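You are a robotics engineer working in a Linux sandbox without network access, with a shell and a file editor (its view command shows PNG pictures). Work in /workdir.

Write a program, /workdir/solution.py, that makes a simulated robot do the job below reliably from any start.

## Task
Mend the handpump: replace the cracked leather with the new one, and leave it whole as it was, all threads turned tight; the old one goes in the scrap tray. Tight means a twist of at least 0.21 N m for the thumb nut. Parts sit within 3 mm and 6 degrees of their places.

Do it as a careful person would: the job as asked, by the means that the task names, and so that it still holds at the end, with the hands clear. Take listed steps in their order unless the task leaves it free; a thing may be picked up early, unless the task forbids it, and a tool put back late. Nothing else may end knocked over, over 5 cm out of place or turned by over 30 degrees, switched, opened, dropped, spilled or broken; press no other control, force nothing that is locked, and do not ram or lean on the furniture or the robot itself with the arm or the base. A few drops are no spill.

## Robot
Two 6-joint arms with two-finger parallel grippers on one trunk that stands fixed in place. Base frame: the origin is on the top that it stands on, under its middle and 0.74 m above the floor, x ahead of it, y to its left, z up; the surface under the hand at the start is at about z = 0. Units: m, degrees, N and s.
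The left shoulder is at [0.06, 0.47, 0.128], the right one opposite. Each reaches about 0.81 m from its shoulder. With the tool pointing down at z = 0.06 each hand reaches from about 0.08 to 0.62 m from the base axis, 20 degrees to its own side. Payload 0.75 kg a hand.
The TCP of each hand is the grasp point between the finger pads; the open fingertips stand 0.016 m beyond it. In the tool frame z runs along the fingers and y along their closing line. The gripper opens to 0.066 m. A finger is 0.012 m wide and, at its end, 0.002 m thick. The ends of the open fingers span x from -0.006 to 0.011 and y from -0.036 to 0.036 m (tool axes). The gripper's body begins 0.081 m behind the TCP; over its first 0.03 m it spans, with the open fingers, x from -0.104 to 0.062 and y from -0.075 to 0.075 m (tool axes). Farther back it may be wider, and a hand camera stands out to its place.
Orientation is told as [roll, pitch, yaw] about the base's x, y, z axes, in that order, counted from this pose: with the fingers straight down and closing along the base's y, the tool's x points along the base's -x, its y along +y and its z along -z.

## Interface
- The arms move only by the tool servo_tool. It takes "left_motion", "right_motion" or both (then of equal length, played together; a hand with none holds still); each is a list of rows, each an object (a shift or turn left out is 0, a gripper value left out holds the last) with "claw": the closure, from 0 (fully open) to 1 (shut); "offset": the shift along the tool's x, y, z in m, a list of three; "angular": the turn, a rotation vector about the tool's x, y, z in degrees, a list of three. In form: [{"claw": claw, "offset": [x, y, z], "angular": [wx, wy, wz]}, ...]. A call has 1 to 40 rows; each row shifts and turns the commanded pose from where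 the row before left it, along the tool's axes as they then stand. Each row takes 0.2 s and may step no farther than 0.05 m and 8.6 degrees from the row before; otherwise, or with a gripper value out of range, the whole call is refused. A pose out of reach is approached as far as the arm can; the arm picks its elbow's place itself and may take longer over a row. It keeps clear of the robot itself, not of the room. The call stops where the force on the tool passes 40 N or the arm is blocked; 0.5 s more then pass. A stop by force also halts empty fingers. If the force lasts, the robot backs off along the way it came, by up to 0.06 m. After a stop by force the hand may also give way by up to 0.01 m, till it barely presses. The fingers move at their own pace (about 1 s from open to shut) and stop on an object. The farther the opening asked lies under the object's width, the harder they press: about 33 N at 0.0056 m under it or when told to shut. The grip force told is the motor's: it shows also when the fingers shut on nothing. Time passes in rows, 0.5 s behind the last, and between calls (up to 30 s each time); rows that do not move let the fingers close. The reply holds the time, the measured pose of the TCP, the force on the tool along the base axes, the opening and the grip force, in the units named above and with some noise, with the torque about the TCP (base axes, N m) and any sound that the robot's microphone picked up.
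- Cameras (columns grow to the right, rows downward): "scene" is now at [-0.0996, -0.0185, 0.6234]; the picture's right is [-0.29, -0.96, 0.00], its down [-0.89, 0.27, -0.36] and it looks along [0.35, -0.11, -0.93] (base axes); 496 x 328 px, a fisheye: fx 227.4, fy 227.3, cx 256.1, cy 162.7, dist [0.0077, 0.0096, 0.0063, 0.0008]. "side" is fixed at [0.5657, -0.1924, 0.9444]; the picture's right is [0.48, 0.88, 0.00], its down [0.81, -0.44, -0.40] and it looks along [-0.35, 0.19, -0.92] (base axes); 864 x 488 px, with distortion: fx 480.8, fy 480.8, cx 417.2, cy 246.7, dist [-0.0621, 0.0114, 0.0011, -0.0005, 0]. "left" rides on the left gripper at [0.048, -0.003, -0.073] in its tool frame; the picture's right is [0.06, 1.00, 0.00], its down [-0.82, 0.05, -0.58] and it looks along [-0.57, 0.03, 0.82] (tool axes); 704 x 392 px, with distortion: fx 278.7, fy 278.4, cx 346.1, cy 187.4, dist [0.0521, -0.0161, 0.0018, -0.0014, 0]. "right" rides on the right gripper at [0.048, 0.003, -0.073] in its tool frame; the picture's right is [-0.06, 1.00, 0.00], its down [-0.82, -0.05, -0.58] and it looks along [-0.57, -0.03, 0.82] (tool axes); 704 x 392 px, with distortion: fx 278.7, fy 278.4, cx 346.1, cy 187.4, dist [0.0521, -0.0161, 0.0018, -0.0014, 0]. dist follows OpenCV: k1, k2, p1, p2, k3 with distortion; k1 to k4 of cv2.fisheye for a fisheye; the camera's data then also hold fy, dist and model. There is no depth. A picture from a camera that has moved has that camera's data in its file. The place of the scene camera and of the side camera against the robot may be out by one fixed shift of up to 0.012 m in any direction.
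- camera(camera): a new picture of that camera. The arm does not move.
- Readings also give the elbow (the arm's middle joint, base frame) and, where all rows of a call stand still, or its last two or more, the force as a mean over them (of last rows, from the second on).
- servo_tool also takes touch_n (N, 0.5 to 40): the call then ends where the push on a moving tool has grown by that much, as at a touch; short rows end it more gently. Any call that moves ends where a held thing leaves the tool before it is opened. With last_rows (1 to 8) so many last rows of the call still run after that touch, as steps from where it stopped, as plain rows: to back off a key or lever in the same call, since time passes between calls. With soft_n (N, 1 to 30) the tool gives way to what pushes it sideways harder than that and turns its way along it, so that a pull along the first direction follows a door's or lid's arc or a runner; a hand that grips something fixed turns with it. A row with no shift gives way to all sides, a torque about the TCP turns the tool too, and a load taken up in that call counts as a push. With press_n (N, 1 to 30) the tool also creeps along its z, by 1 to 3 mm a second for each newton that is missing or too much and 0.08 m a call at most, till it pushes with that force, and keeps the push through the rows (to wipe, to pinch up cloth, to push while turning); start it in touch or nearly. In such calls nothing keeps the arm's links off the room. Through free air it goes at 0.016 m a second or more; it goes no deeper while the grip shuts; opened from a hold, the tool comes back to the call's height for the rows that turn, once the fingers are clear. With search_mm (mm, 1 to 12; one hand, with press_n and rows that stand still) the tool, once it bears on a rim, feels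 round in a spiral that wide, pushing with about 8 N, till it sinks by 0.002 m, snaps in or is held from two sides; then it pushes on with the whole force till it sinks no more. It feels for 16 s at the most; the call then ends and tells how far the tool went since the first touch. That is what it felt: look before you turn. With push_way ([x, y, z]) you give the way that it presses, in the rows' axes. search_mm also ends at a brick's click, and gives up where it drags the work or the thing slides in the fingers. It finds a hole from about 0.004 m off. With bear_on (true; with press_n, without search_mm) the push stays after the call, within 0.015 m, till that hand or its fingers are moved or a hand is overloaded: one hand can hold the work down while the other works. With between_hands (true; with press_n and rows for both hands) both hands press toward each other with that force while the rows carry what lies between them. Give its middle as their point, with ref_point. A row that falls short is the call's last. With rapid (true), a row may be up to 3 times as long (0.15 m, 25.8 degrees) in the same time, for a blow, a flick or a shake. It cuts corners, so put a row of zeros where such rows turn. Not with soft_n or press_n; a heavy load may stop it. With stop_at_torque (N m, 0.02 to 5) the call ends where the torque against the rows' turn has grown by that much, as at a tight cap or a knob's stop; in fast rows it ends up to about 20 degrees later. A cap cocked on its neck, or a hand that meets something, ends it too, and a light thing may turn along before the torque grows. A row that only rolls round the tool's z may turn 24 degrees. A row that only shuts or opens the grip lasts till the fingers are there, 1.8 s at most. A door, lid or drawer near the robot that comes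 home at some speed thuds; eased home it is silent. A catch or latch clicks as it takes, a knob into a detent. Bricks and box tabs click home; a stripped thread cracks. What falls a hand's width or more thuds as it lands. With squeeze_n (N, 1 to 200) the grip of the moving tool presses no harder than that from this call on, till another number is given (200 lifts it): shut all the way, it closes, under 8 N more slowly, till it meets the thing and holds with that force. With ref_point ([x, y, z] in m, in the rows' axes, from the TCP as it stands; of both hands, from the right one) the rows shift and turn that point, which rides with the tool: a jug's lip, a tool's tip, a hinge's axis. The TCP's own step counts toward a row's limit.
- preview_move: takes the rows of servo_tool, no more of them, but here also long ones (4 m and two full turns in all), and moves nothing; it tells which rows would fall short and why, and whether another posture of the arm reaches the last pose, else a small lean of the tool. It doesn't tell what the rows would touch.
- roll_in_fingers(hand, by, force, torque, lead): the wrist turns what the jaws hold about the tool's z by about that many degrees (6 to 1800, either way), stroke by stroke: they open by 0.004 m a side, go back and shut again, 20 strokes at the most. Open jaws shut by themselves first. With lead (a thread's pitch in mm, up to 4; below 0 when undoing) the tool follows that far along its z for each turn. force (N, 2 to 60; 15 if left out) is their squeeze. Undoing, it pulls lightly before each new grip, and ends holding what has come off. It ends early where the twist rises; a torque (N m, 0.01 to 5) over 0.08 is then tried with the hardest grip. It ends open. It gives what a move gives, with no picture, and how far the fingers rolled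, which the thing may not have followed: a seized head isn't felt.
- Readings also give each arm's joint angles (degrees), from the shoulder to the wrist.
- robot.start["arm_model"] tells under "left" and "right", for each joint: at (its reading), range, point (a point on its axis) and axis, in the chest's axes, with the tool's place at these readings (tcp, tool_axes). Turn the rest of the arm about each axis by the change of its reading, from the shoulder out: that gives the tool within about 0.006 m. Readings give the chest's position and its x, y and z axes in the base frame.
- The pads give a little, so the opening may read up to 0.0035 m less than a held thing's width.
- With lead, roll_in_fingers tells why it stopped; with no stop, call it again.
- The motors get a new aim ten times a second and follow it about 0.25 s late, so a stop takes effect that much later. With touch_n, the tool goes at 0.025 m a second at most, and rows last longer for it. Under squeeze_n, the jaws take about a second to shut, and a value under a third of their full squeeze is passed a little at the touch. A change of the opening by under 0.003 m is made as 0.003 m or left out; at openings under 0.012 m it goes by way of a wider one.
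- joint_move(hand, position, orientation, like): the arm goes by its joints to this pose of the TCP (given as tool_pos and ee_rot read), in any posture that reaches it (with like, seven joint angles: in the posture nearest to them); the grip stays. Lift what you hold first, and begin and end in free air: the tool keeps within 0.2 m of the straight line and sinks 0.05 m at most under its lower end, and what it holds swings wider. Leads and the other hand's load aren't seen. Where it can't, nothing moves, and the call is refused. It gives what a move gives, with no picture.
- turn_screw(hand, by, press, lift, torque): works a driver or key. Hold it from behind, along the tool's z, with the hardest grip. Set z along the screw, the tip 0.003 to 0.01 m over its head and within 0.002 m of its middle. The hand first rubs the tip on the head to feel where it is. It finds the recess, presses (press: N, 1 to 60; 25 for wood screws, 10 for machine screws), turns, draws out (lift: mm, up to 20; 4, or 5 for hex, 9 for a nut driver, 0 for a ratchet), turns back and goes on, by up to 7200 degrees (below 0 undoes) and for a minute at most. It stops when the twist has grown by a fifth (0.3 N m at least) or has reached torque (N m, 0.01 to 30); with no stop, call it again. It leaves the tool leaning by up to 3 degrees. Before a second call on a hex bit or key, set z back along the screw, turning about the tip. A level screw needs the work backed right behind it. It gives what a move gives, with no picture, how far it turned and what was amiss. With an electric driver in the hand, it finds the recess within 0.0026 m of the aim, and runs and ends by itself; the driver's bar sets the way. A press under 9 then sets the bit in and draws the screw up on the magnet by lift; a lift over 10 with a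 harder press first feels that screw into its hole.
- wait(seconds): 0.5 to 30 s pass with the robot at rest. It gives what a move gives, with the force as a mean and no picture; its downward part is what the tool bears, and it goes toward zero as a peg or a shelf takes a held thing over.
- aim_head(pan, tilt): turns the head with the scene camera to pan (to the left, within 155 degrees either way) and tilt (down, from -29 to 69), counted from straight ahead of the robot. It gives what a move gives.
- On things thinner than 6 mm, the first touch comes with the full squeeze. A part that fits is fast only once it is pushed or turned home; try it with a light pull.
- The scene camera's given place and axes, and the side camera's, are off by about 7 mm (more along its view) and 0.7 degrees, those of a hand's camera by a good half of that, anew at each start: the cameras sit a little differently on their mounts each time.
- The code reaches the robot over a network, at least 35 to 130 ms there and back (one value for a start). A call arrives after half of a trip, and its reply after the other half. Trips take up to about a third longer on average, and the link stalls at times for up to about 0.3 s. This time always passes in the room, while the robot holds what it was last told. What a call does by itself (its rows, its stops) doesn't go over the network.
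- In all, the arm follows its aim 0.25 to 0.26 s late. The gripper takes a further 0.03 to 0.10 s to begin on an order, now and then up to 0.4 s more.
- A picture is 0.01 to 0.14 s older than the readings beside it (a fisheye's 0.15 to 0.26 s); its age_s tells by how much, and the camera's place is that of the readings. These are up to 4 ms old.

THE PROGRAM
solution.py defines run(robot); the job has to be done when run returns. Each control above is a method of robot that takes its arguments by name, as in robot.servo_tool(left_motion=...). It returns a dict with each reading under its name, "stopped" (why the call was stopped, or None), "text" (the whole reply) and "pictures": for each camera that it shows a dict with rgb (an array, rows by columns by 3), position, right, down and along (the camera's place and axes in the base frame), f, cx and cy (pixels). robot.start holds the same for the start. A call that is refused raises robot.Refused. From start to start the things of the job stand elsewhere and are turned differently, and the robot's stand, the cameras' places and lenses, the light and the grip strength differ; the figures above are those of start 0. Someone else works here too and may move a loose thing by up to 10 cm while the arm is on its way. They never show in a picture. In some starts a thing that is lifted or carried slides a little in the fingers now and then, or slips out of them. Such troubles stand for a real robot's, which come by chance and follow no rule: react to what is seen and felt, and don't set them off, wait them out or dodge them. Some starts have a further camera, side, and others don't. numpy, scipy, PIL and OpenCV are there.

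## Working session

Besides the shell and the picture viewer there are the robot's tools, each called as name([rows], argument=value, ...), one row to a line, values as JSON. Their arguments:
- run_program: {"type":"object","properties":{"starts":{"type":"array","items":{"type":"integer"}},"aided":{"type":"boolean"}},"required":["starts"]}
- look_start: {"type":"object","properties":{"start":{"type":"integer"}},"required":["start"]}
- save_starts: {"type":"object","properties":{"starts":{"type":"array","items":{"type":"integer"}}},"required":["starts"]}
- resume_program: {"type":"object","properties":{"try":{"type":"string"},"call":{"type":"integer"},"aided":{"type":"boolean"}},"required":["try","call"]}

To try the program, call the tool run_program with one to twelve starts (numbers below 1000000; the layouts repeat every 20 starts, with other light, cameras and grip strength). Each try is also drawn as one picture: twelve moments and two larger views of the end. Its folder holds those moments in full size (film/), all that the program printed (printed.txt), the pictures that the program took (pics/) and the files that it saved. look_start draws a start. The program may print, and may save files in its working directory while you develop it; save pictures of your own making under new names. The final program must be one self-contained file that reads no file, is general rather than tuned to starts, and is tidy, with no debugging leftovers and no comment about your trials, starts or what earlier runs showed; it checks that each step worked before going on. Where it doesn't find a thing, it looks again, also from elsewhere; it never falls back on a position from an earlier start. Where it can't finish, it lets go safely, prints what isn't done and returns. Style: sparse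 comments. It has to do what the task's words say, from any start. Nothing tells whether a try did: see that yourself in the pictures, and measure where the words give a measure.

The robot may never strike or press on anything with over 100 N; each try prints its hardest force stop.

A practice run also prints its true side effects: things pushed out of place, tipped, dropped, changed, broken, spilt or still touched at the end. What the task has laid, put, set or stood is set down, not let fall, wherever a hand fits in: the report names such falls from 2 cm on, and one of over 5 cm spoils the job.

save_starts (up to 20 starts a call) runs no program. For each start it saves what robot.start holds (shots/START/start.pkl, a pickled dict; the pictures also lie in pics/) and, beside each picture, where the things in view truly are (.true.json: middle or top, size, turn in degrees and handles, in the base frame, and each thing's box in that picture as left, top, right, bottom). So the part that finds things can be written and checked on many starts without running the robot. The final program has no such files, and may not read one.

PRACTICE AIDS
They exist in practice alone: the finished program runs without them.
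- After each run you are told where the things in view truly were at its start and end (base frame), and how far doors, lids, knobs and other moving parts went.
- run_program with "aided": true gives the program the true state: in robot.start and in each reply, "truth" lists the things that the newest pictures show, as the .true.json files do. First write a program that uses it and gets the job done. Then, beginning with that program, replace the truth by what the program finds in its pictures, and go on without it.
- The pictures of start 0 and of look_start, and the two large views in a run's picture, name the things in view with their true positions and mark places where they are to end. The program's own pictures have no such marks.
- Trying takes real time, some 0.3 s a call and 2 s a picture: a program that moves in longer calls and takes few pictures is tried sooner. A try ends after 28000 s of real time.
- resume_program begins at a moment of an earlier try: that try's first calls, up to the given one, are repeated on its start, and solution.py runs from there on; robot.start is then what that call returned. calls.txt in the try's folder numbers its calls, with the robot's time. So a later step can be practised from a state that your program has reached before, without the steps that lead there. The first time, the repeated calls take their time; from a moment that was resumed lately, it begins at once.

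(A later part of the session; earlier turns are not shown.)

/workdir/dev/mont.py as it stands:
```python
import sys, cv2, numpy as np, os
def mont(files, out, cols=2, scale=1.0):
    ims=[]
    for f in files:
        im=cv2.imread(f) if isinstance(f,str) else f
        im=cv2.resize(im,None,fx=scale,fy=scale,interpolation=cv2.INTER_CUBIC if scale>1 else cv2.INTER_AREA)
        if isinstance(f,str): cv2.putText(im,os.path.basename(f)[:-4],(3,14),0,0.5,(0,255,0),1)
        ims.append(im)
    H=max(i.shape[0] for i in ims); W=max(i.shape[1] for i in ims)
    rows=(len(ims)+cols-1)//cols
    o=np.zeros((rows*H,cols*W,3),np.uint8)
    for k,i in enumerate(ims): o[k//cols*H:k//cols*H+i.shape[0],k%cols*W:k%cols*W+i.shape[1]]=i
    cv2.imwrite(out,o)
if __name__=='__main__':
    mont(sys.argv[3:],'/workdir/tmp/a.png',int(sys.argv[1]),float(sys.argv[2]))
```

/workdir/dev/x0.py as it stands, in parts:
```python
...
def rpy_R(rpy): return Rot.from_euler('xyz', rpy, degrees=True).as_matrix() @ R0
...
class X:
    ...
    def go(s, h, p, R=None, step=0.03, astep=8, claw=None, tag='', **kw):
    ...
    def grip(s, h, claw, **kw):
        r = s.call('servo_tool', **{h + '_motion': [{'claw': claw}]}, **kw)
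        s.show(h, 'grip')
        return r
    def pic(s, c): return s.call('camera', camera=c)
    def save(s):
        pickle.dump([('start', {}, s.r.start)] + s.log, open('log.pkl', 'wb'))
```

View /workdir/tmp/a.png

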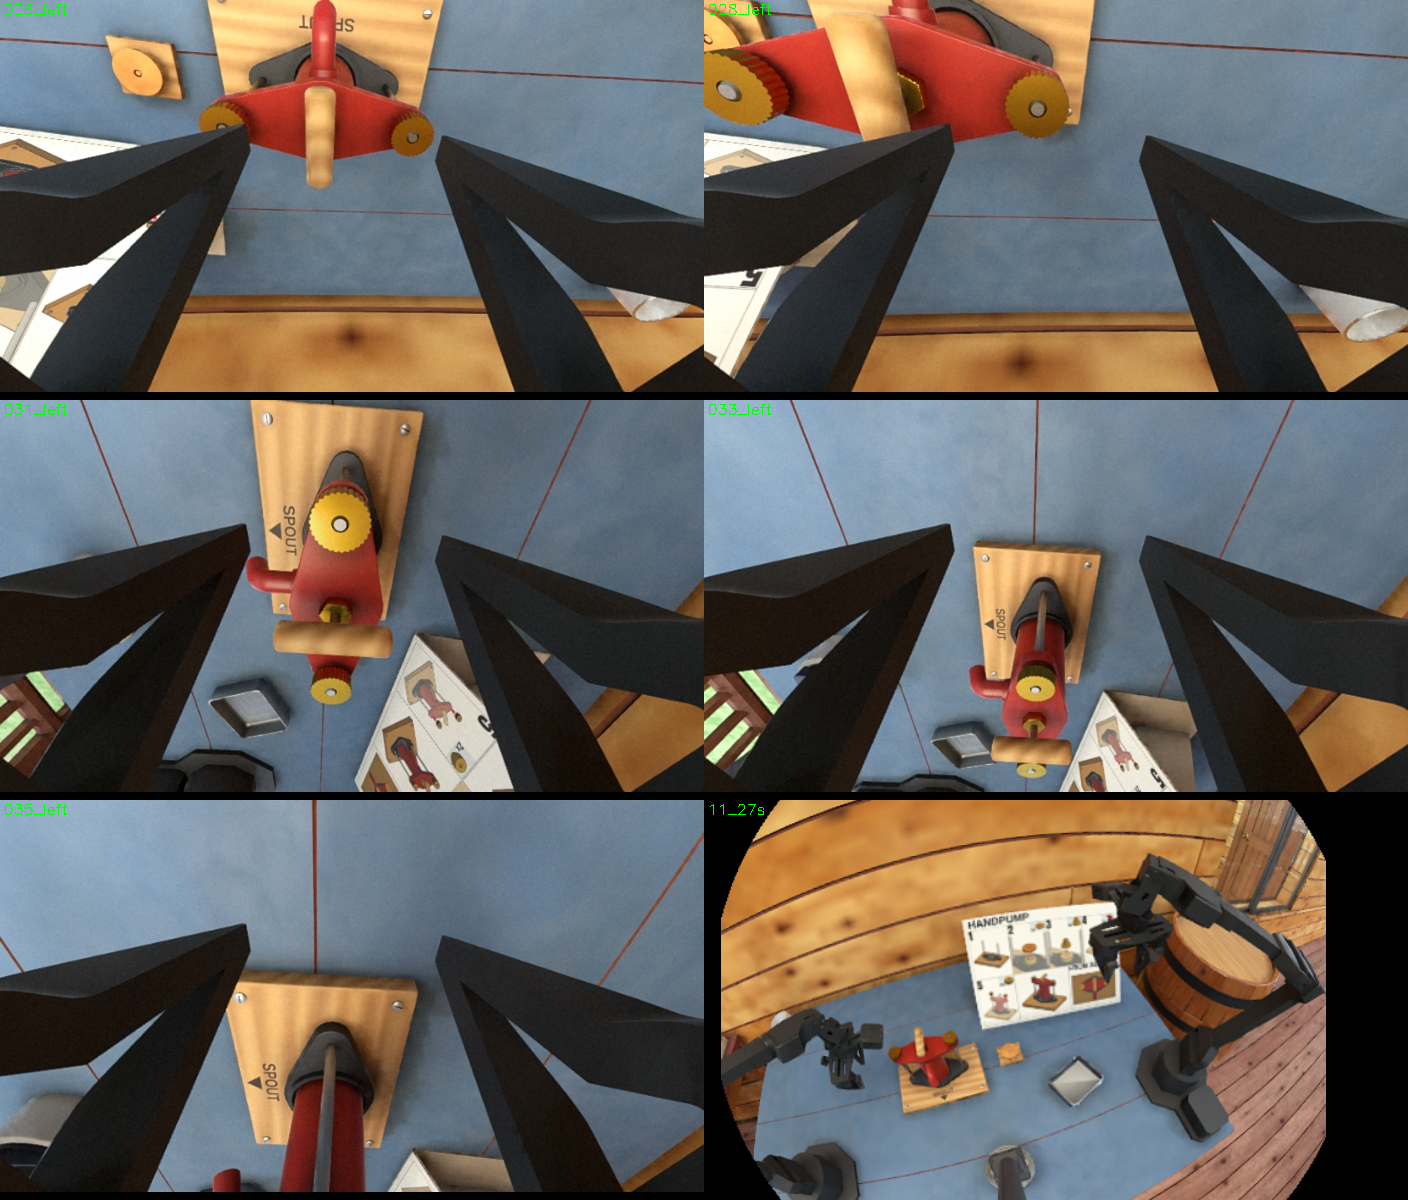

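```bash
cd /workdir && cat > dev/kin.py <<'EOF'
import numpy as np
from scipy.spatial.transform import Rotation as Rot
def rotv(v): return Rot.from_rotvec(np.radians(v)).as_matrix()
def vrot(R): return np.degrees(Rot.from_matrix(R).as_rotvec())
import pickle
d=pickle.load(open('/workdir/shots/0/start.pkl','rb'))
for h in ('left','right'):
    m=d['arm_model'][h]
    at=np.array(m['at']); P=np.array(m['point']); A=np.array(m['axis'])
    def fk(q):
        R=np.eye(3); t=np.zeros(3); pts=[]; ax=[]
        for i in range(7):
            pts.append(R@P[i]+t); ax.append(R@A[i])
            if i==2: continue
            Ri=rotv(A[i]/np.linalg.norm(A[i])*(q[i]-at[i]))
            t=R@(P[i]-Ri@P[i])+t; R=R@Ri
        return np.array(pts),np.array(ax),R@m['tcp']+t,R@np.array(m['tool_axes']).T
    np.set_printoptions(precision=4,suppress=True)
    for q in ([0,0,0,0,0,0,0],[0,0,0,90,0,0,0]):
        print(h,q,*fk(q),sep='\n')
EOF
python3 dev/kin.py | head -46; python3 dev/kin.py | sed -n '43,63p'
```

```text
left
[0, 0, 0, 0, 0, 0, 0]
[[ 0.06    0.47   -0.048 ]
 [ 0.06    0.47    0.    ]
 [ 0.06    0.47    0.    ]
 [ 0.1195  0.47    0.3   ]
 [ 0.1195  0.47    0.5   ]
 [ 0.1195  0.47    0.6001]
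 [ 0.1196  0.47    0.7049]]
[[ 0.      0.     -1.    ]
 [ 0.      1.      0.    ]
 [ 0.      0.      0.    ]
 [ 0.      1.     -0.    ]
 [-0.     -0.0001 -1.    ]
 [ 0.0001  1.      0.    ]
 [-0.0001  0.0001 -1.    ]]
[0.1195 0.47   0.7998]
[[ 1.      0.001  -0.0007]
 [-0.0009  1.     -0.0001]
 [ 0.0007  0.0001  1.    ]]
left
[0, 0, 0, 90, 0, 0, 0]
[[ 0.06    0.47   -0.048 ]
 [ 0.06    0.47    0.    ]
 [ 0.06    0.47    0.    ]
 [ 0.1195  0.47    0.3   ]
 [ 0.3195  0.47    0.3   ]
 [ 0.4196  0.47    0.3   ]
 [ 0.5244  0.47    0.2999]]
[[ 0.      0.     -1.    ]
 [ 0.      1.      0.    ]
 [ 0.      0.      0.    ]
 [ 0.      1.     -0.    ]
 [-1.     -0.      0.    ]
 [ 0.0001  1.     -0.    ]
 [-1.      0.0002  0.0001]]
[0.6193 0.47   0.2999]
[[ 0.0007  0.0002  1.    ]
 [-0.0009  1.     -0.0002]
 [-1.     -0.001   0.0007]]
right
[0, 0, 0, 0, 0, 0, 0]
[[ 0.06   -0.47   -0.048 ]
 [ 0.06   -0.47    0.    ]
 [ 0.06   -0.47    0.    ]
 [ 0.1195 -0.47    0.3001]
[[ 0.06   -0.47   -0.048 ]
 [ 0.06   -0.47    0.    ]
 [ 0.06   -0.47    0.    ]
 [ 0.1195 -0.47    0.3001]
 [ 0.1195 -0.47    0.5001]
 [ 0.1195 -0.47    0.6   ]
 [ 0.1194 -0.47    0.7048]]
[[ 0.      0.      1.    ]
 [-0.0001  1.      0.    ]
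 [ 0.      0.      0.    ]
 [-0.0001  1.      0.    ]
 [-0.     -0.      1.    ]
 [ 0.      1.      0.    ]
 [ 0.      0.      1.0001]]
[ 0.1194 -0.4701  0.7998]
[[ 1.     -0.0008 -0.0008]
 [ 0.0009  1.      0.    ]
 [ 0.0008 -0.      1.    ]]
right
[0, 0, 0, 90, 0, 0, 0]
[[ 0.06   -0.47   -0.048 ]
```

```bash
cd /workdir && cat > dev/e2.py <<'EOF'

def run(robot):
    x = X(robot)
    try:
        P = np.array([0.275, 0.1, 0.0])
        x.go('right', [0.2, -0.35, 0.33], rpy_R([0, 0, 0]))
        h = 'left'
        for p, rpy in [([0.22, 0.1, 0.30], [0, 0, 0]), ([0.20, 0.1, 0.24], [0, 0, 0]), ([0.14, 0.16, 0.22], [0, 0, -20]),
                       ([0.14, 0.22, 0.12], [0, 0, -45]), ([0.15, 0.21, 0.10], [20, 0, -45]),([0.275, 0.30, 0.12], [0, 0, -90]),
                       ([0.275, 0.28, 0.12], [-25, 0, 0]), ([0.275, 0.26, 0.22], [0, 0, -90]),
                       ([0.275, 0.164, 0.24], [0, 0, -90]), ([0.33, 0.2, 0.24], [0, 0, -120]), ([0.40, 0.25, 0.2], [0, 0, -130]),
                       ([0.42, 0.25, 0.1], [0, 0, -130]), ([0.40, 0.25, 0.25], [0, 0, -130]), ([0.275, 0.12, 0.25], [0, 20, -90]),
                       ([0.275, 0.1, 0.28], [0, 30, -90]), ([0.275, 0.1, 0.28], [0, -10, -60]), ([0.24, 0.06, 0.25], [0, 0, 30]), ([0.24, 0.1, 0.27], [0, 15, 0]),
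                       ([0.25, 0.164, 0.22], [0, 0, 0]), ([0.25, 0.04, 0.22], [0, 0, 0]), ([0.25, 0.3, 0.33], [0, 0, 0])]:
            x.go(h, p, rpy_R(rpy)); x.pic(h)
        h = 'right'
        for p, rpy in [([0.2, -0.1, 0.30], [0, 0, 45]), ([0.20, -0.05, 0.24], [0, 0, 60]), ([0.14, -0.02, 0.22], [0, 0, 40]),
                       ([0.14, -0.05, 0.12], [0, 0, 45]), ([0.2, -0.08, 0.12], [0, 0, 70]),([0.275, -0.08, 0.14], [0, 0, 90]),
                       ([0.275, -0.088, 0.10], [0, 0, 90]), ([0.26, -0.088, 0.07], [0, 0, 0]), ([0.26, -0.088, 0.07], [0, 0, 60]), ([0.26, -0.088, 0.2], [0, 0, 60]),
                       ([0.275, 0.0, 0.22], [0, 0, 90]), ([0.275, 0.03, 0.24], [0, -15, 90]), ([0.25, 0.05, 0.26], [0, -25, 60]),
                       ([0.2, 0.0, 0.26], [0, -10, 30]), ([0.2, -0.2, 0.2], [0, 0, 0]), ([0.13, -0.215, 0.12], [0, 0, 0]), ([0.2, -0.2, 0.3], [0, 0, 0])]:
            x.go(h, p, rpy_R(rpy)); x.pic(h)
        # gripper shape
        x.go('right', [0.22, -0.08, 0.30], rpy_R([0, 0, 0]))
        x.go('left', [0.22, 0.2, 0.33], rpy_R([0, 0, -90]))
        x.go('left', [0.22, 0.14, 0.33], rpy_R([0, -50, -90])); x.pic('left'); x.pic('side')
        x.go('right', [0.22, -0.08, 0.30], rpy_R([0, 0, 90])); x.pic('left'); x.pic('side')
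        x.grip('right', 0.33); x.pic('left'); x.pic('right')
        x.grip('right', 0.6); x.pic('right')
        x.grip('right', 1); x.pic('left'); x.pic('right')
    finally:
        x.save()
EOF
cat dev/x0.py dev/e2.py > solution.py
```

```text
(no output)
```

run_program(starts=[1])

```text
start 1: the program ran to its end; ended at 85 s after 93 calls; force stops 0; side effects: none; picture: runs/003_start1/film.png
truly, at the start (base frame, m): new leather middle [0.278, -0.088, 0.023], turned -93.0 degrees; pump barrel middle [0.254, 0.1, 0.09], turned -90.0 degrees; thumb nut middle [0.275, 0.164, 0.15], turned -90.0 degrees; thumb nut middle [0.275, 0.036, 0.15], turned -90.0 degrees; lift pump scrap top [0.145, -0.215, 0.004], turned -68.0 degrees; pump plunger middle [0.275, 0.1, 0.117], slid to -0.0 (shut 0.0, open 0.04); peg board middle [0.278, -0.088, 0.012], turned -93.0 degrees; handpump leaflet middle [0.452, -0.259, 0.133], turned -97.0 degrees; scrap tray middle [0.145, -0.215, 0.013], turned -68.0 degrees
truly, at the end (base frame, m): new leather middle [0.278, -0.088, 0.023], turned -93.0 degrees; pump barrel middle [0.254, 0.1, 0.09], turned -90.0 degrees; thumb nut middle [0.275, 0.164, 0.15], turned -90.0 degrees; thumb nut middle [0.275, 0.036, 0.15], turned -90.0 degrees; lift pump scrap top [0.145, -0.215, 0.004], turned -68.0 degrees; pump plunger middle [0.275, 0.1, 0.117], slid to -0.0 (shut 0.0, open 0.04); peg board middle [0.278, -0.088, 0.012], turned -93.0 degrees; scrap tray middle [0.145, -0.215, 0.013], turned -68.0 degrees; handpump leaflet middle [0.452, -0.259, 0.133], turned -97.0 degrees
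truly, parts that move: pump plunger slides from 0 (shut) to 40 (open) mm: -0 at the start, -0 to -0 on the way, -0 at the end
0, 34.0, -0.1, 108.1, -24.3] STOP None
 right t 62.0 p [0.2738 0.031  0.227 ] err [ -1.2   1.  -13. ] [-1.7  0.4 -0. ] F [5.4, 13.1, 4.8] T [-0.21, 0.02, 0.03] w 0.066 0.1 q [64.7, 32.8, 0.0, 43.0, 5.9, 92.3, -24.4] STOP None
 right t 63.5 p [0.2508 0.0525 0.2466] err [  0.8   2.5 -13.4] [-1.4  0.4  0.3] F [4.0, 11.3, 3.7] T [-0.2, 0.12, -0.01] w 0.066 0.1 q [71.7, 25.6, 0.0, 53.5, -4.9, 77.9, 11.2] STOP None
 right t 65.2 p [0.2009 0.0029 0.2491] err [  0.9   2.9 -10.9] [-1.4 -0.2  0.4] F [0.4, -1.4, -3.7] T [0.17, -0.13, 0.04] w 0.066 0.0 q [76.5, 25.3, 0.0, 50.8, -7.8, 98.1, 44.5] STOP None
 right t 67.3 p [ 0.1985 -0.1969  0.1972] err [-1.5  3.1 -2.8] [-0.5 -0.3  0.6] F [2.2, 4.6, 3.6] T [-0.22, 0.05, 0.03] w 0.066 0.1 q [63.4, -9.4, 0.0, 106.4, -0.4, 83.3, 62.8] STOP None
 right t 68.8 p [ 0.1328 -0.214   0.1195] err [ 2.8  1.  -0.5] [-0.4 -0.3 -0.2] F [1.7, 6.2, 0.9] T [-0.15, 0.03, 0.0] w 0.066 0.1 q [74.4, -13.1, 0.0, 125.6, -0.3, 67.8, 74.7] STOP None
 right t 71.0 p [ 0.1976 -0.2022  0.3005] err [-2.4 -2.2  0.5] [ 0.7 -0.6 -0.2] F [-2.4, -3.9, -4.6] T [0.14, -0.13, -0.04] w 0.066 0.0 q [63.0, -10.2, 0.0, 87.4, -0.2, 101.9, 63.1] STOP None
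 right t 72.7 p [ 0.2182 -0.0817  0.3042] err [-1.8 -1.7  4.2] [ 0.5 -0.5 -0.2] F [-2.9, -8.0, -6.2] T [0.15, -0.07, 0.01] w 0.066 0.1 q [68.0, 14.9, 0.0, 55.3, -0.3, 109.1, 68.0] STOP None
 left t 75.7 p [0.2183 0.2238 0.2963] err [ -1.7  23.8 -33.7] [-7.1 -0.1  0.5] F [-3.8, 4.8, -5.3] T [-0.02, 0.05, 0.0] w 0.066 0.1 q [54.6, -15.3, 0.0, 93.5, 4.0, 95.9, -34.4] STOP None
 left t 77.7 p [0.2205 0.1593 0.2991] err [  0.5  19.3 -30.9] [-6.1 -0.  -0.3] F [4.3, -4.3, 3.6] T [0.12, 0.03, -0.12] w 0.066 0.3 q [42.0, -26.9, 0.0, 119.2, 49.1, 55.0, -65.7] STOP None
 right t 80.9 p [ 0.2191 -0.0805  0.3036] err [-0.9 -0.5  3.6] [ 0.4 -0.4 -0.3] F [1.8, 3.1, 5.4] T [-0.17, 0.03, -0.04] w 0.066 0.0 q [67.9, 15.3, 0.0, 54.9, -0.3, 109.3, -22.0] STOP None
grip right t 82.3 p [ 0.2191 -0.0804  0.3031] err [-0.9 -0.4  3.1] [ 0.3 -0.4 -0.1] F [1.3, 3.4, 3.9] T [-0.16, 0.06, 0.04] w 0.044 0.0 q [67.9, 15.3, 0.0, 55.0, -0.3, 109.2, -22.1] STOP None
grip right t 83.6 p [ 0.2192 -0.0805  0.3026] err [-0.8 -0.5  2.6] [ 0.3 -0.4 -0.1] F [0.3, -1.9, 1.2] T [-0.08, 0.0, -0.01] w 0.026 0.0 q [67.9, 15.3, 0.0, 55.0, -0.3, 109.2, -22.1] STOP None
grip right t 84.8 p [ 0.2192 -0.0804  0.3025] err [-0.8 -0.4  2.5] [ 0.3 -0.4 -0.1] F [-0.7, -0.1, 0.2] T [-0.1, 0.06, -0.01] w 0.0 25.8 q [67.9, 15.3, 0.0, 55.0, -0.3, 109.2, -22.1] STOP None
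```

```bash
cd /workdir; python3 - <<'EOF'
import pickle
L=pickle.load(open('runs/003_start1/log.pkl','rb'))
for n,kw,r in L:
    if n=='servo_tool':
        ex=[l for l in r['text'].split('\n') if not any(l.startswith(k) for k in ('clock','left_','right_','chest','head'))]
        if len(ex)>1: print(r['clock'],ex)
EOF
ls runs/003_start1/pics/*.png | xargs -n1 basename | tr '\n' ' '; python3 dev/mont.py 2 1.3 $(ls runs/003_start1/pics/*.png | tail -9 | grep -v side)
```

```text
28.7 ['left hand out of reach, approached as far as the arm can: row 1 (row 1: joint 5 at its end (1 is at the shoulder); short by 0.008 m and 2.0 degrees)', "left joints allow a turn about the tool's z of: [140.0, -200.0]"]
000_left.png 000_right.png 000_scene.png 000_side.png 003_left.png 006_left.png 008_left.png 010_left.png 012_left.png 015_left.png 017_left.png 020_left.png 022_left.png 024_left.png 026_left.png 029_left.png 031_left.png 033_left.png 035_left.png 038_left.png 041_left.png 043_left.png 045_left.png 047_left.png 050_left.png 052_right.png 054_right.png 057_right.png 059_right.png 061_right.png 063_right.png 066_right.png 068_right.png 071_right.png 073_right.png 075_right.png 077_right.png 080_right.png 082_right.png 084_right.png 087_right.png 089_right.png 094_left.png 095_side.png 098_left.png 099_side.png 101_left.png 102_right.png 104_right.png 106_left.png 107_right.png 
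```

View /workdir/tmp/a.png

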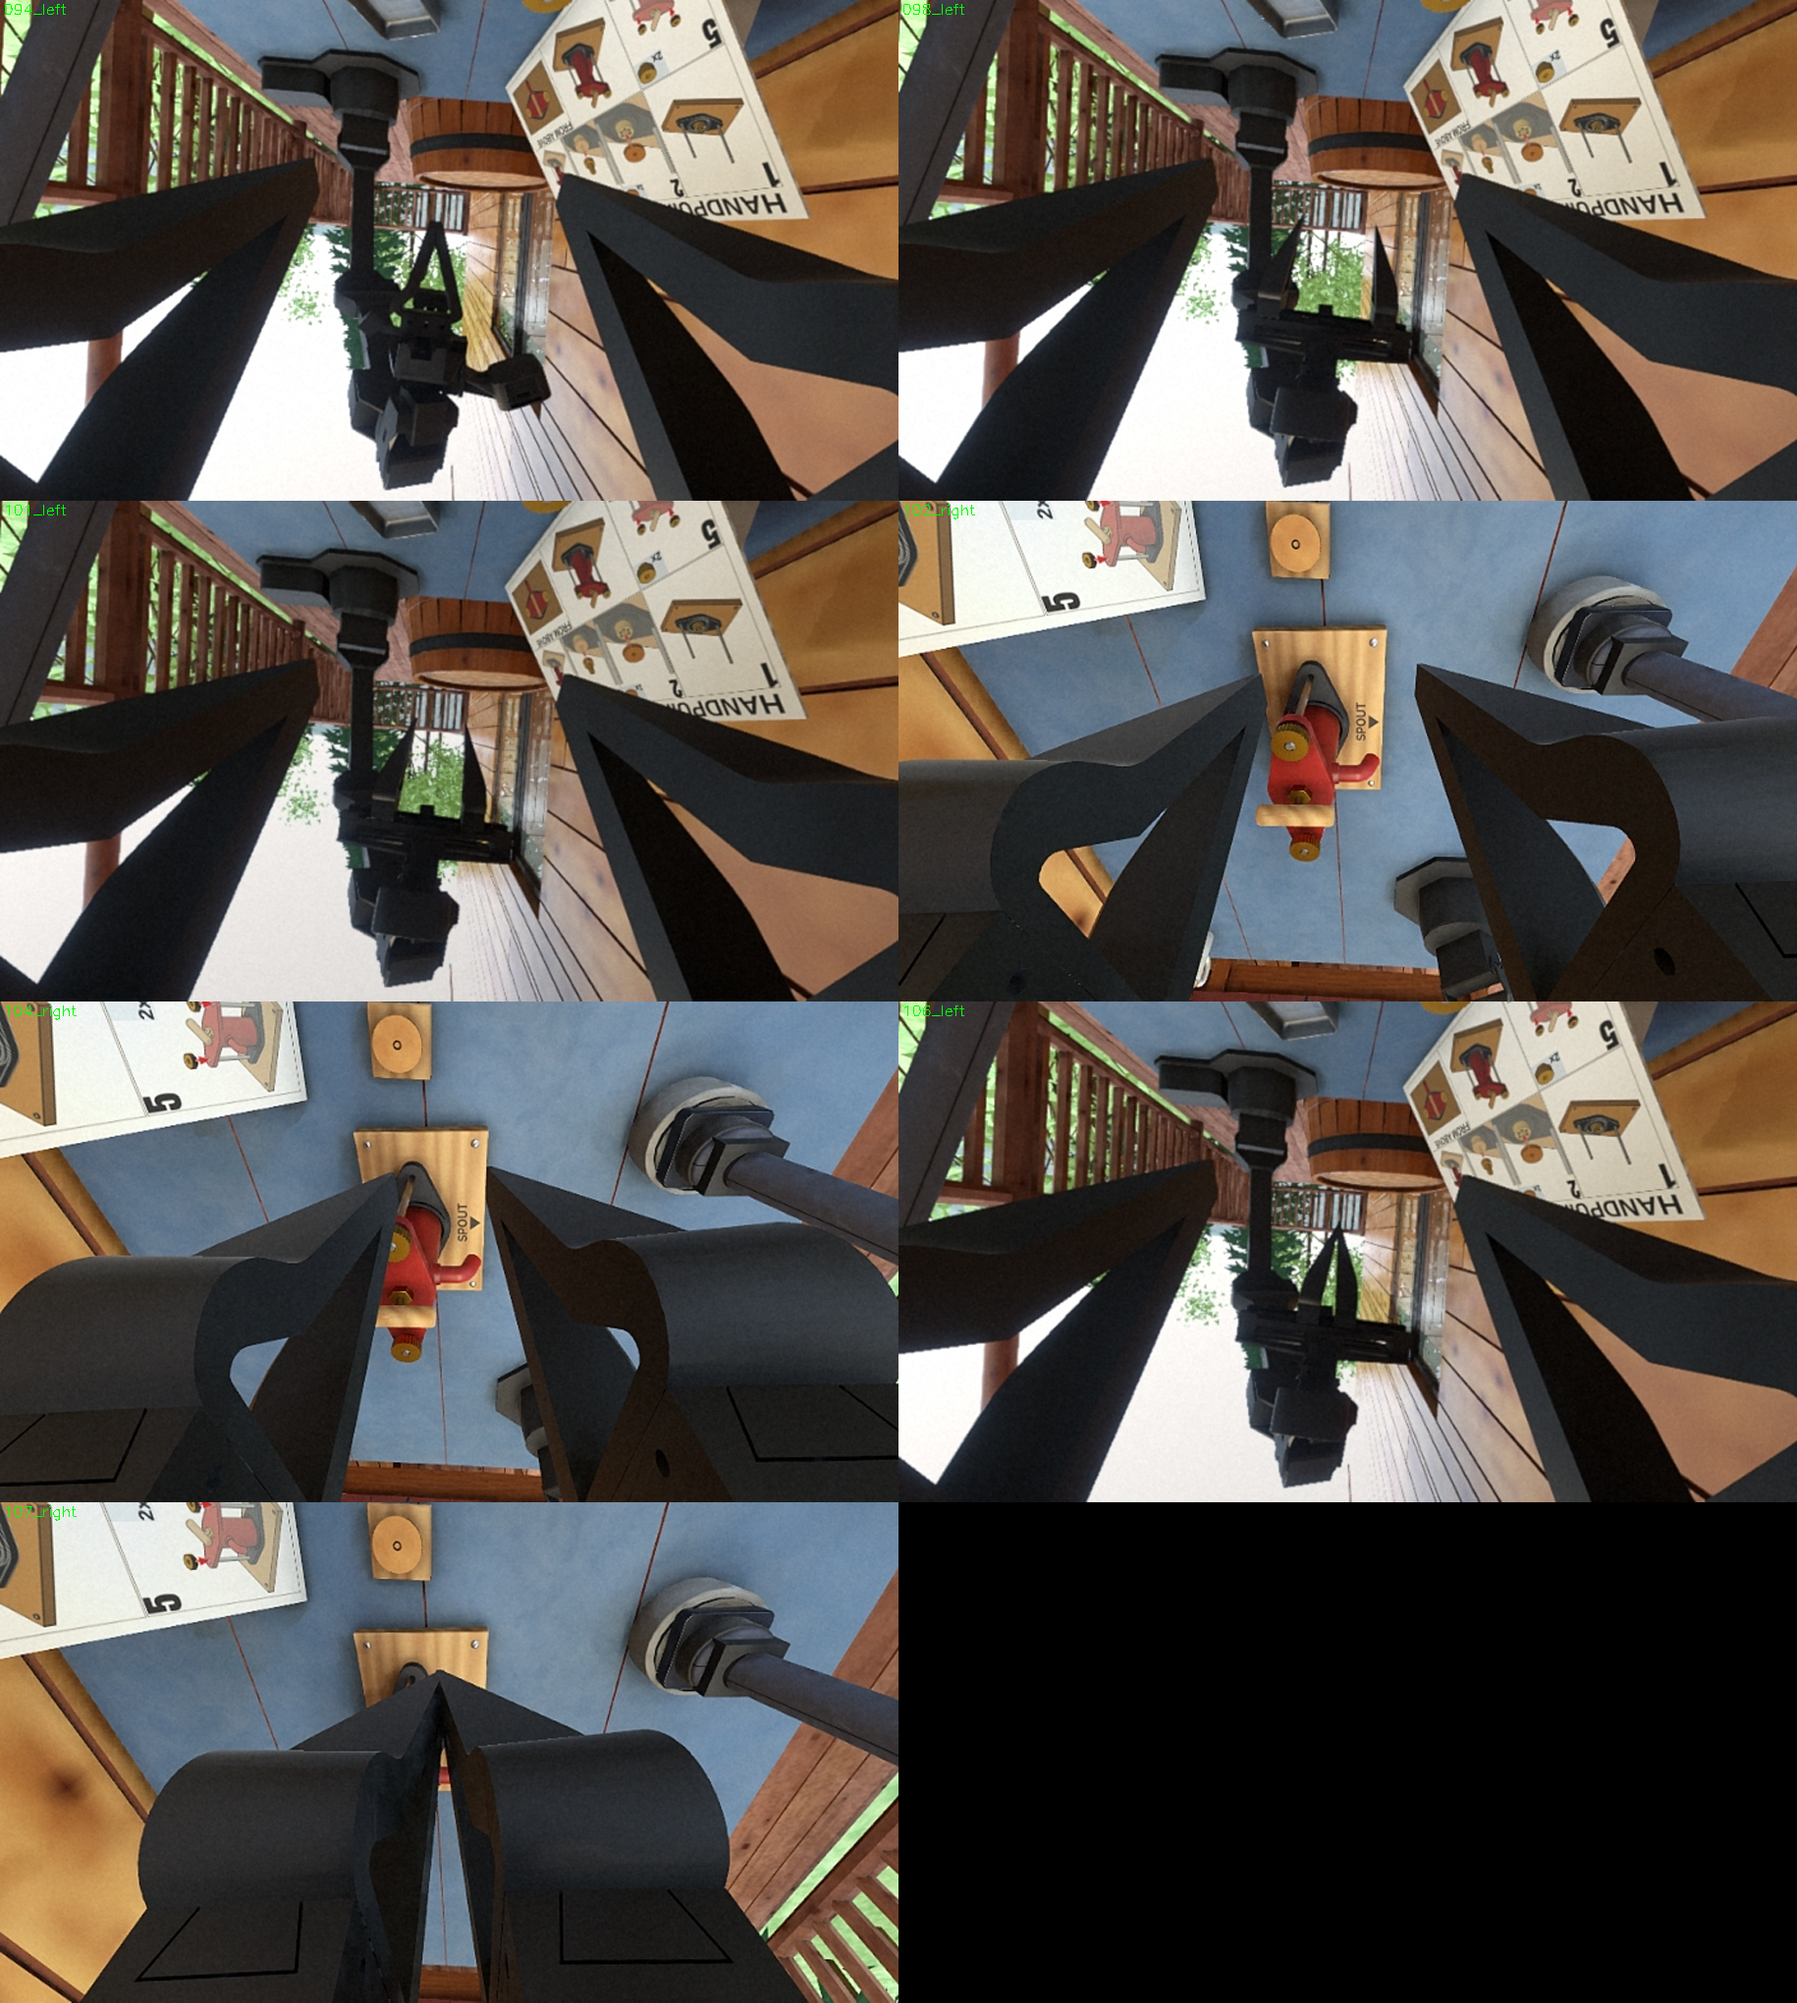

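```bash
cd /workdir && cat > dev/ba0.py <<'EOF'
import numpy as np, json, cv2
from scipy.optimize import least_squares
from scipy.spatial.transform import Rotation as Rot
np.set_printoptions(precision=4,suppress=True)
def cam(n):
    j=json.load(open(f'runs/002_start1/pics/{n}_left.json'))
    return j
obs={'031':{'s-+':(268,19),'s++':(405,29),'s--':(283,207),'nL':(340,124),'nR':(331,291),'c-+':(251,1),'c++':(423,11),'c--':(273,212)},
'033':{'s-+':(281,158),'s++':(386,164),'s--':(288,275),'s+-':(365,279),'nL':(331,290),'nR':(327,371),'c-+':(270,149),'c++':(396,156),'c--':(283,281),'c+-':(372,285)},
'035':{'s-+':(240,197),'s++':(398,205),'s--':(266,339),'s+-':(372,343),'c++':(417,192),'c--':(256,345),'c+-':(380,350)},
'026':{'s-+':(427,14),'nL':(412,137),'nR':(221,128)}}
def pts(g):
    x0,x1,y,z,m=g
    d={'nL':(0,.064,.158),'nR':(0,-.064,.158)}
    for a,xx,s in (('-',x0,1),('+',x1,-1)):
        for b,t in (('-',-1),('+',1)):
            d['c'+a+b]=(xx,t*y,z); d['s'+a+b]=(xx+s*m,t*(y-m),z+.001)
    return {k:np.array(v)+[.275,.1,0] for k,v in d.items()}
def res(v):
    P=pts(v[:5]); out=[]
    for i,(n,o) in enumerate(obs.items()):
        j=cam(n); e=v[5+6*i:11+6*i]
        R=Rot.from_rotvec(e[3:]).as_matrix()@np.array([j['right'],j['down'],j['along']]).T
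        X=(np.array([P[k] for k in o])-j['position']-e[:3])@R
        uv=cv2.projectPoints(X,np.zeros(3),np.zeros(3),np.array([[j['f'],0,j['cx']],[0,j['fy'],j['cy']],[0,0,1]]),np.array(j['dist'],float))[0][:,0]
        out+=list((uv-np.array(list(o.values()))).ravel())+list(e[:3]/.02)+list(e[3:]/.1)
    return np.array(out)
r=least_squares(res,np.r_[-.08,.06,.11,.02,.012,np.zeros(24)])
print(r.x[:5],np.sqrt(np.mean(r.fun**2)))
print(r.x[5:].reshape(-1,6)*[1000,1000,1000,57.3,57.3,57.3])
EOF
python3 dev/ba0.py; python3 dev/mont.py 2 1.3 runs/003_start1/pics/0{08,12,15,26,29,31}_left.png runs/003_start1/pics/0{59,68}_right.png
```

```text
[-0.0783  0.064   0.1114  0.0119  0.0121] 0.6424930970714531
[[ 2.2395  3.3024  4.2867  1.6045 -0.0248 -0.0492]
 [-0.9247  4.8338  6.8566  1.8064  0.1099  0.5375]
 [ 7.8542  6.3388  2.1583  1.6276  1.4658  0.0116]
 [ 6.0812  5.1924  0.095   1.9032  0.7522  0.2112]]
```

View /workdir/tmp/a.png

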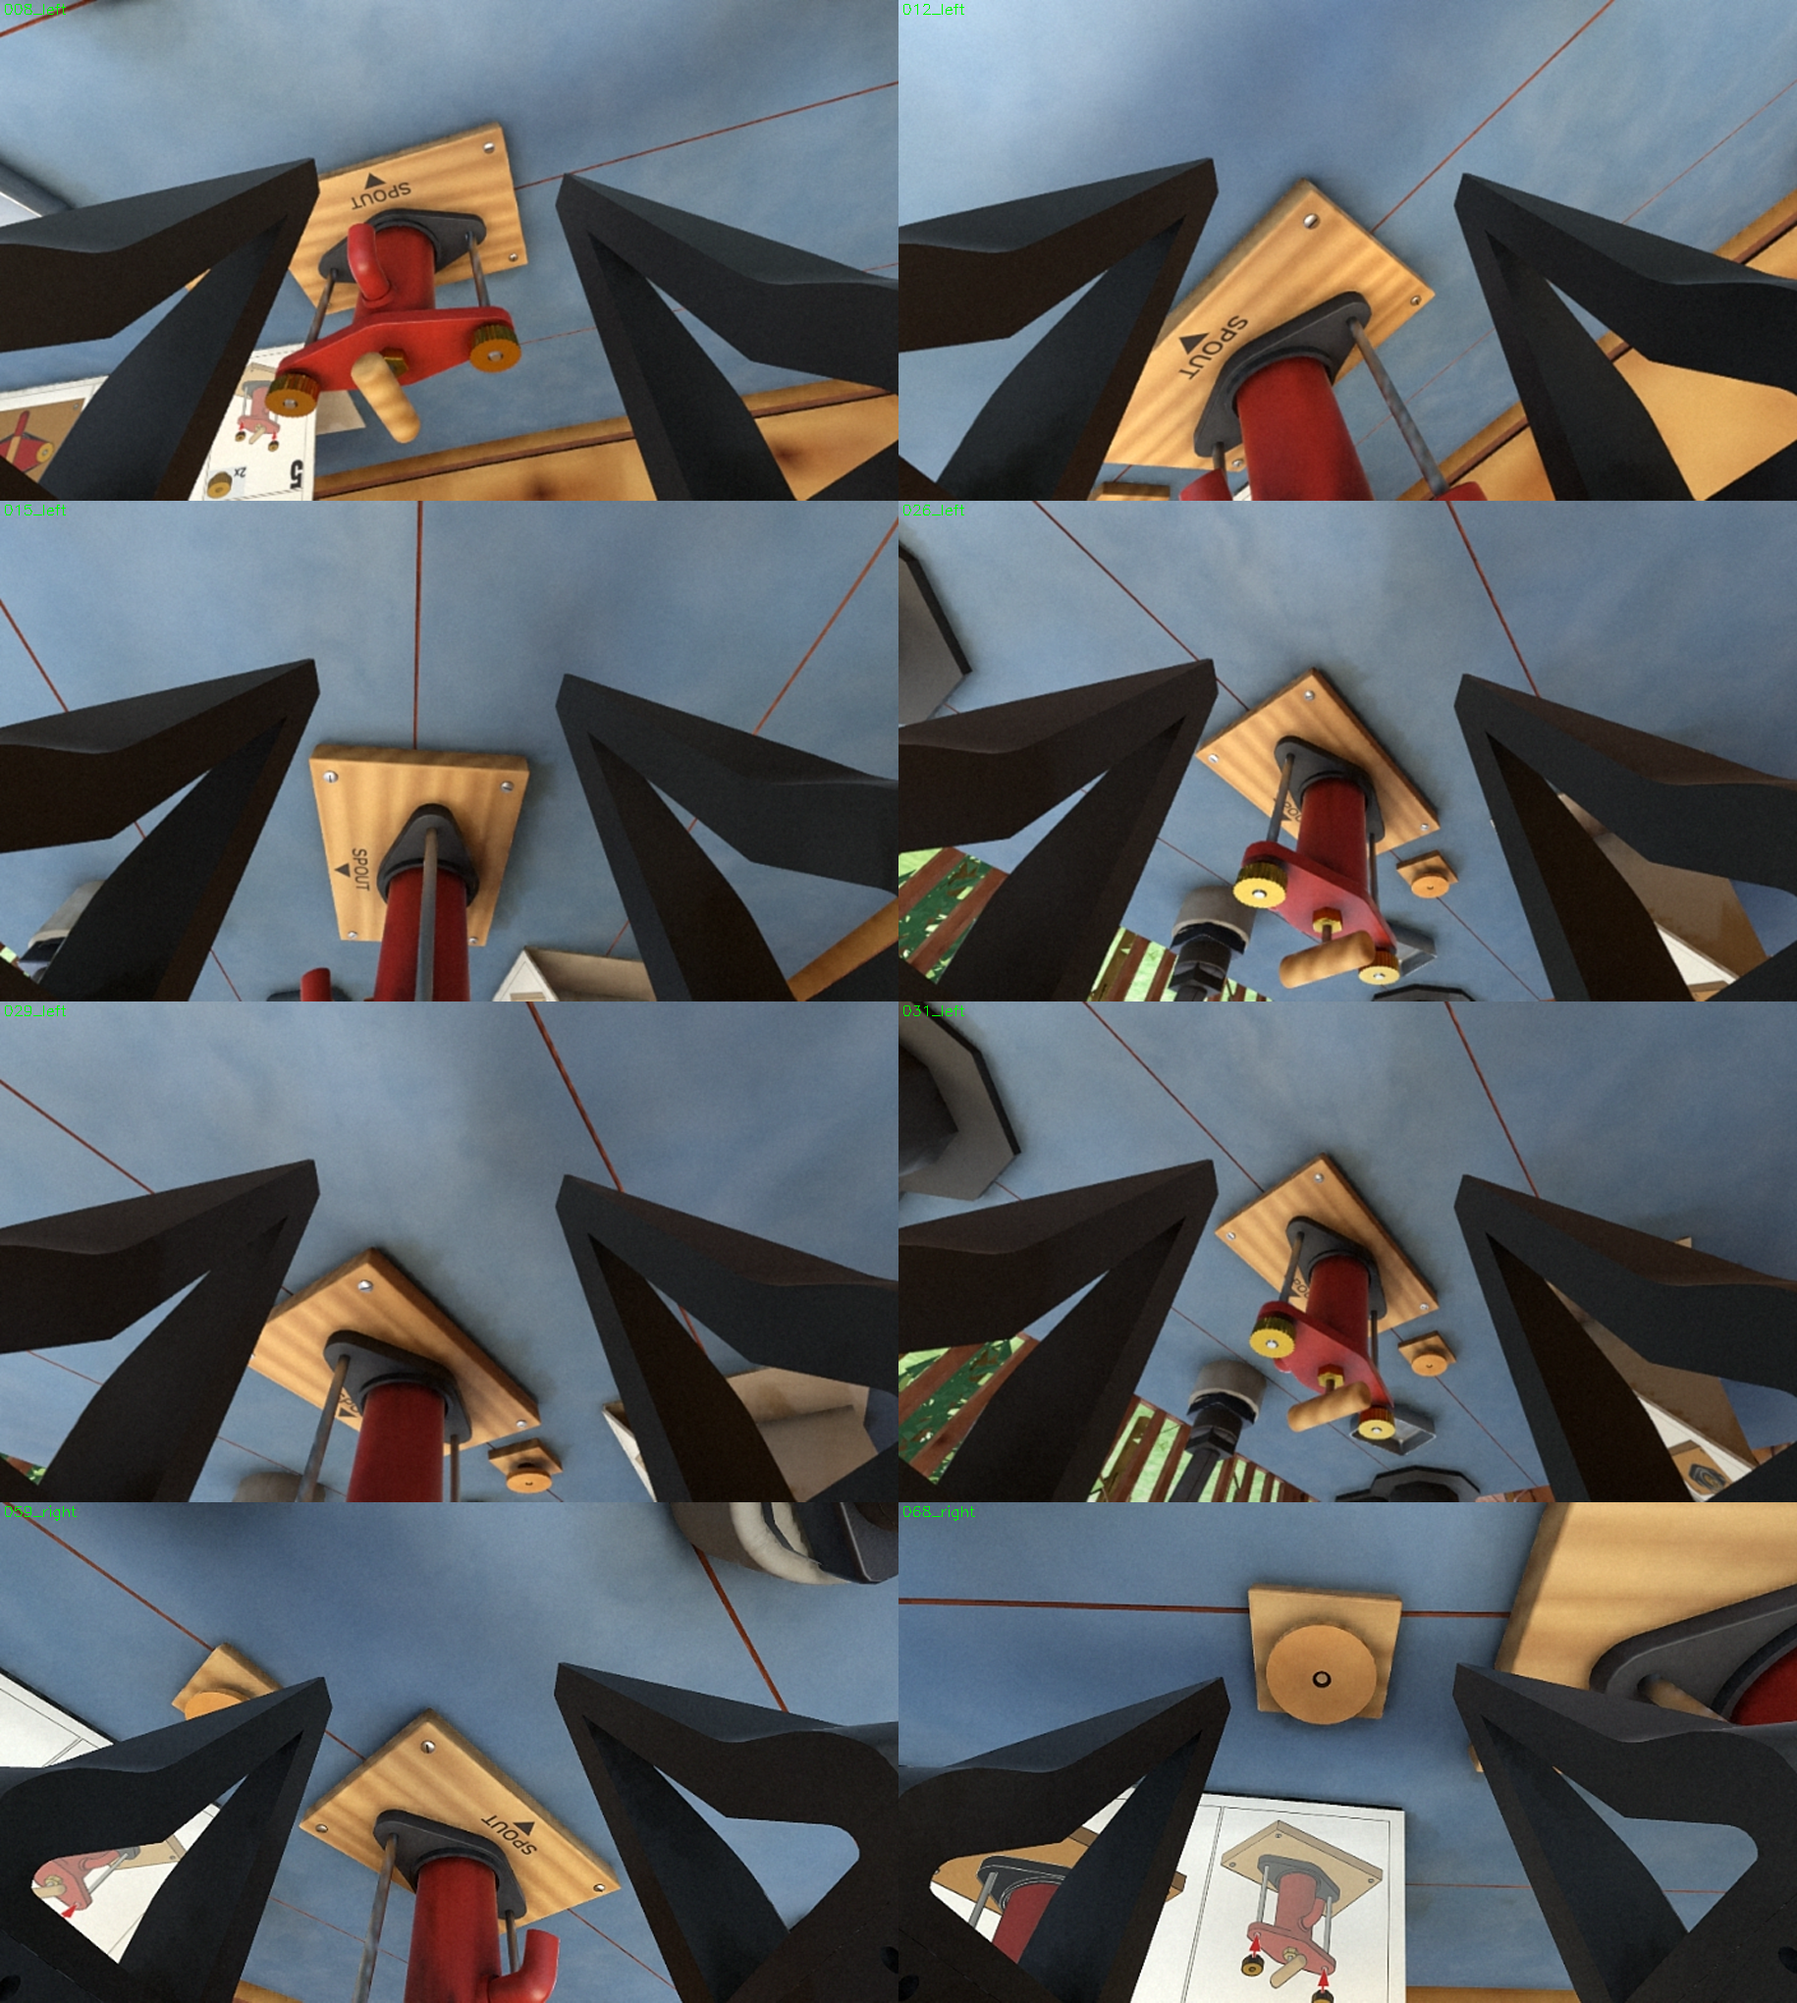

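```bash
cd /workdir && python3 - <<'EOF'
import cv2, numpy as np, sys
sys.path.insert(0,'dev')
from mont import mont
ims=[]
for n in ['087','102','104','107']:
    im=cv2.imread(f'runs/003_start1/pics/{n}_right.png')[110:230,220:480]
    im=(255*(im/255.)**0.5).astype(np.uint8)
    im=cv2.resize(im,None,fx=3.5,fy=3.5,interpolation=cv2.INTER_CUBIC)
    ims.append(im)
for n in ['094','098']:
    im=cv2.imread(f'runs/003_start1/pics/{n}_left.png')[160:330,240:450]
    im=(255*(im/255.)**0.5).astype(np.uint8)
    ims.append(cv2.resize(im,None,fx=3.5,fy=3.5,interpolation=cv2.INTER_CUBIC)[:420+170])
cv2.imwrite('tmp/a.png',np.vstack([np.hstack(ims[:2]),np.hstack(ims[2:4]),np.hstack([np.pad(i,((0,0),(0,910-i.shape[1]),(0,0))) for i in ims[4:]])]))
EOF
```

```text
(no output)
```

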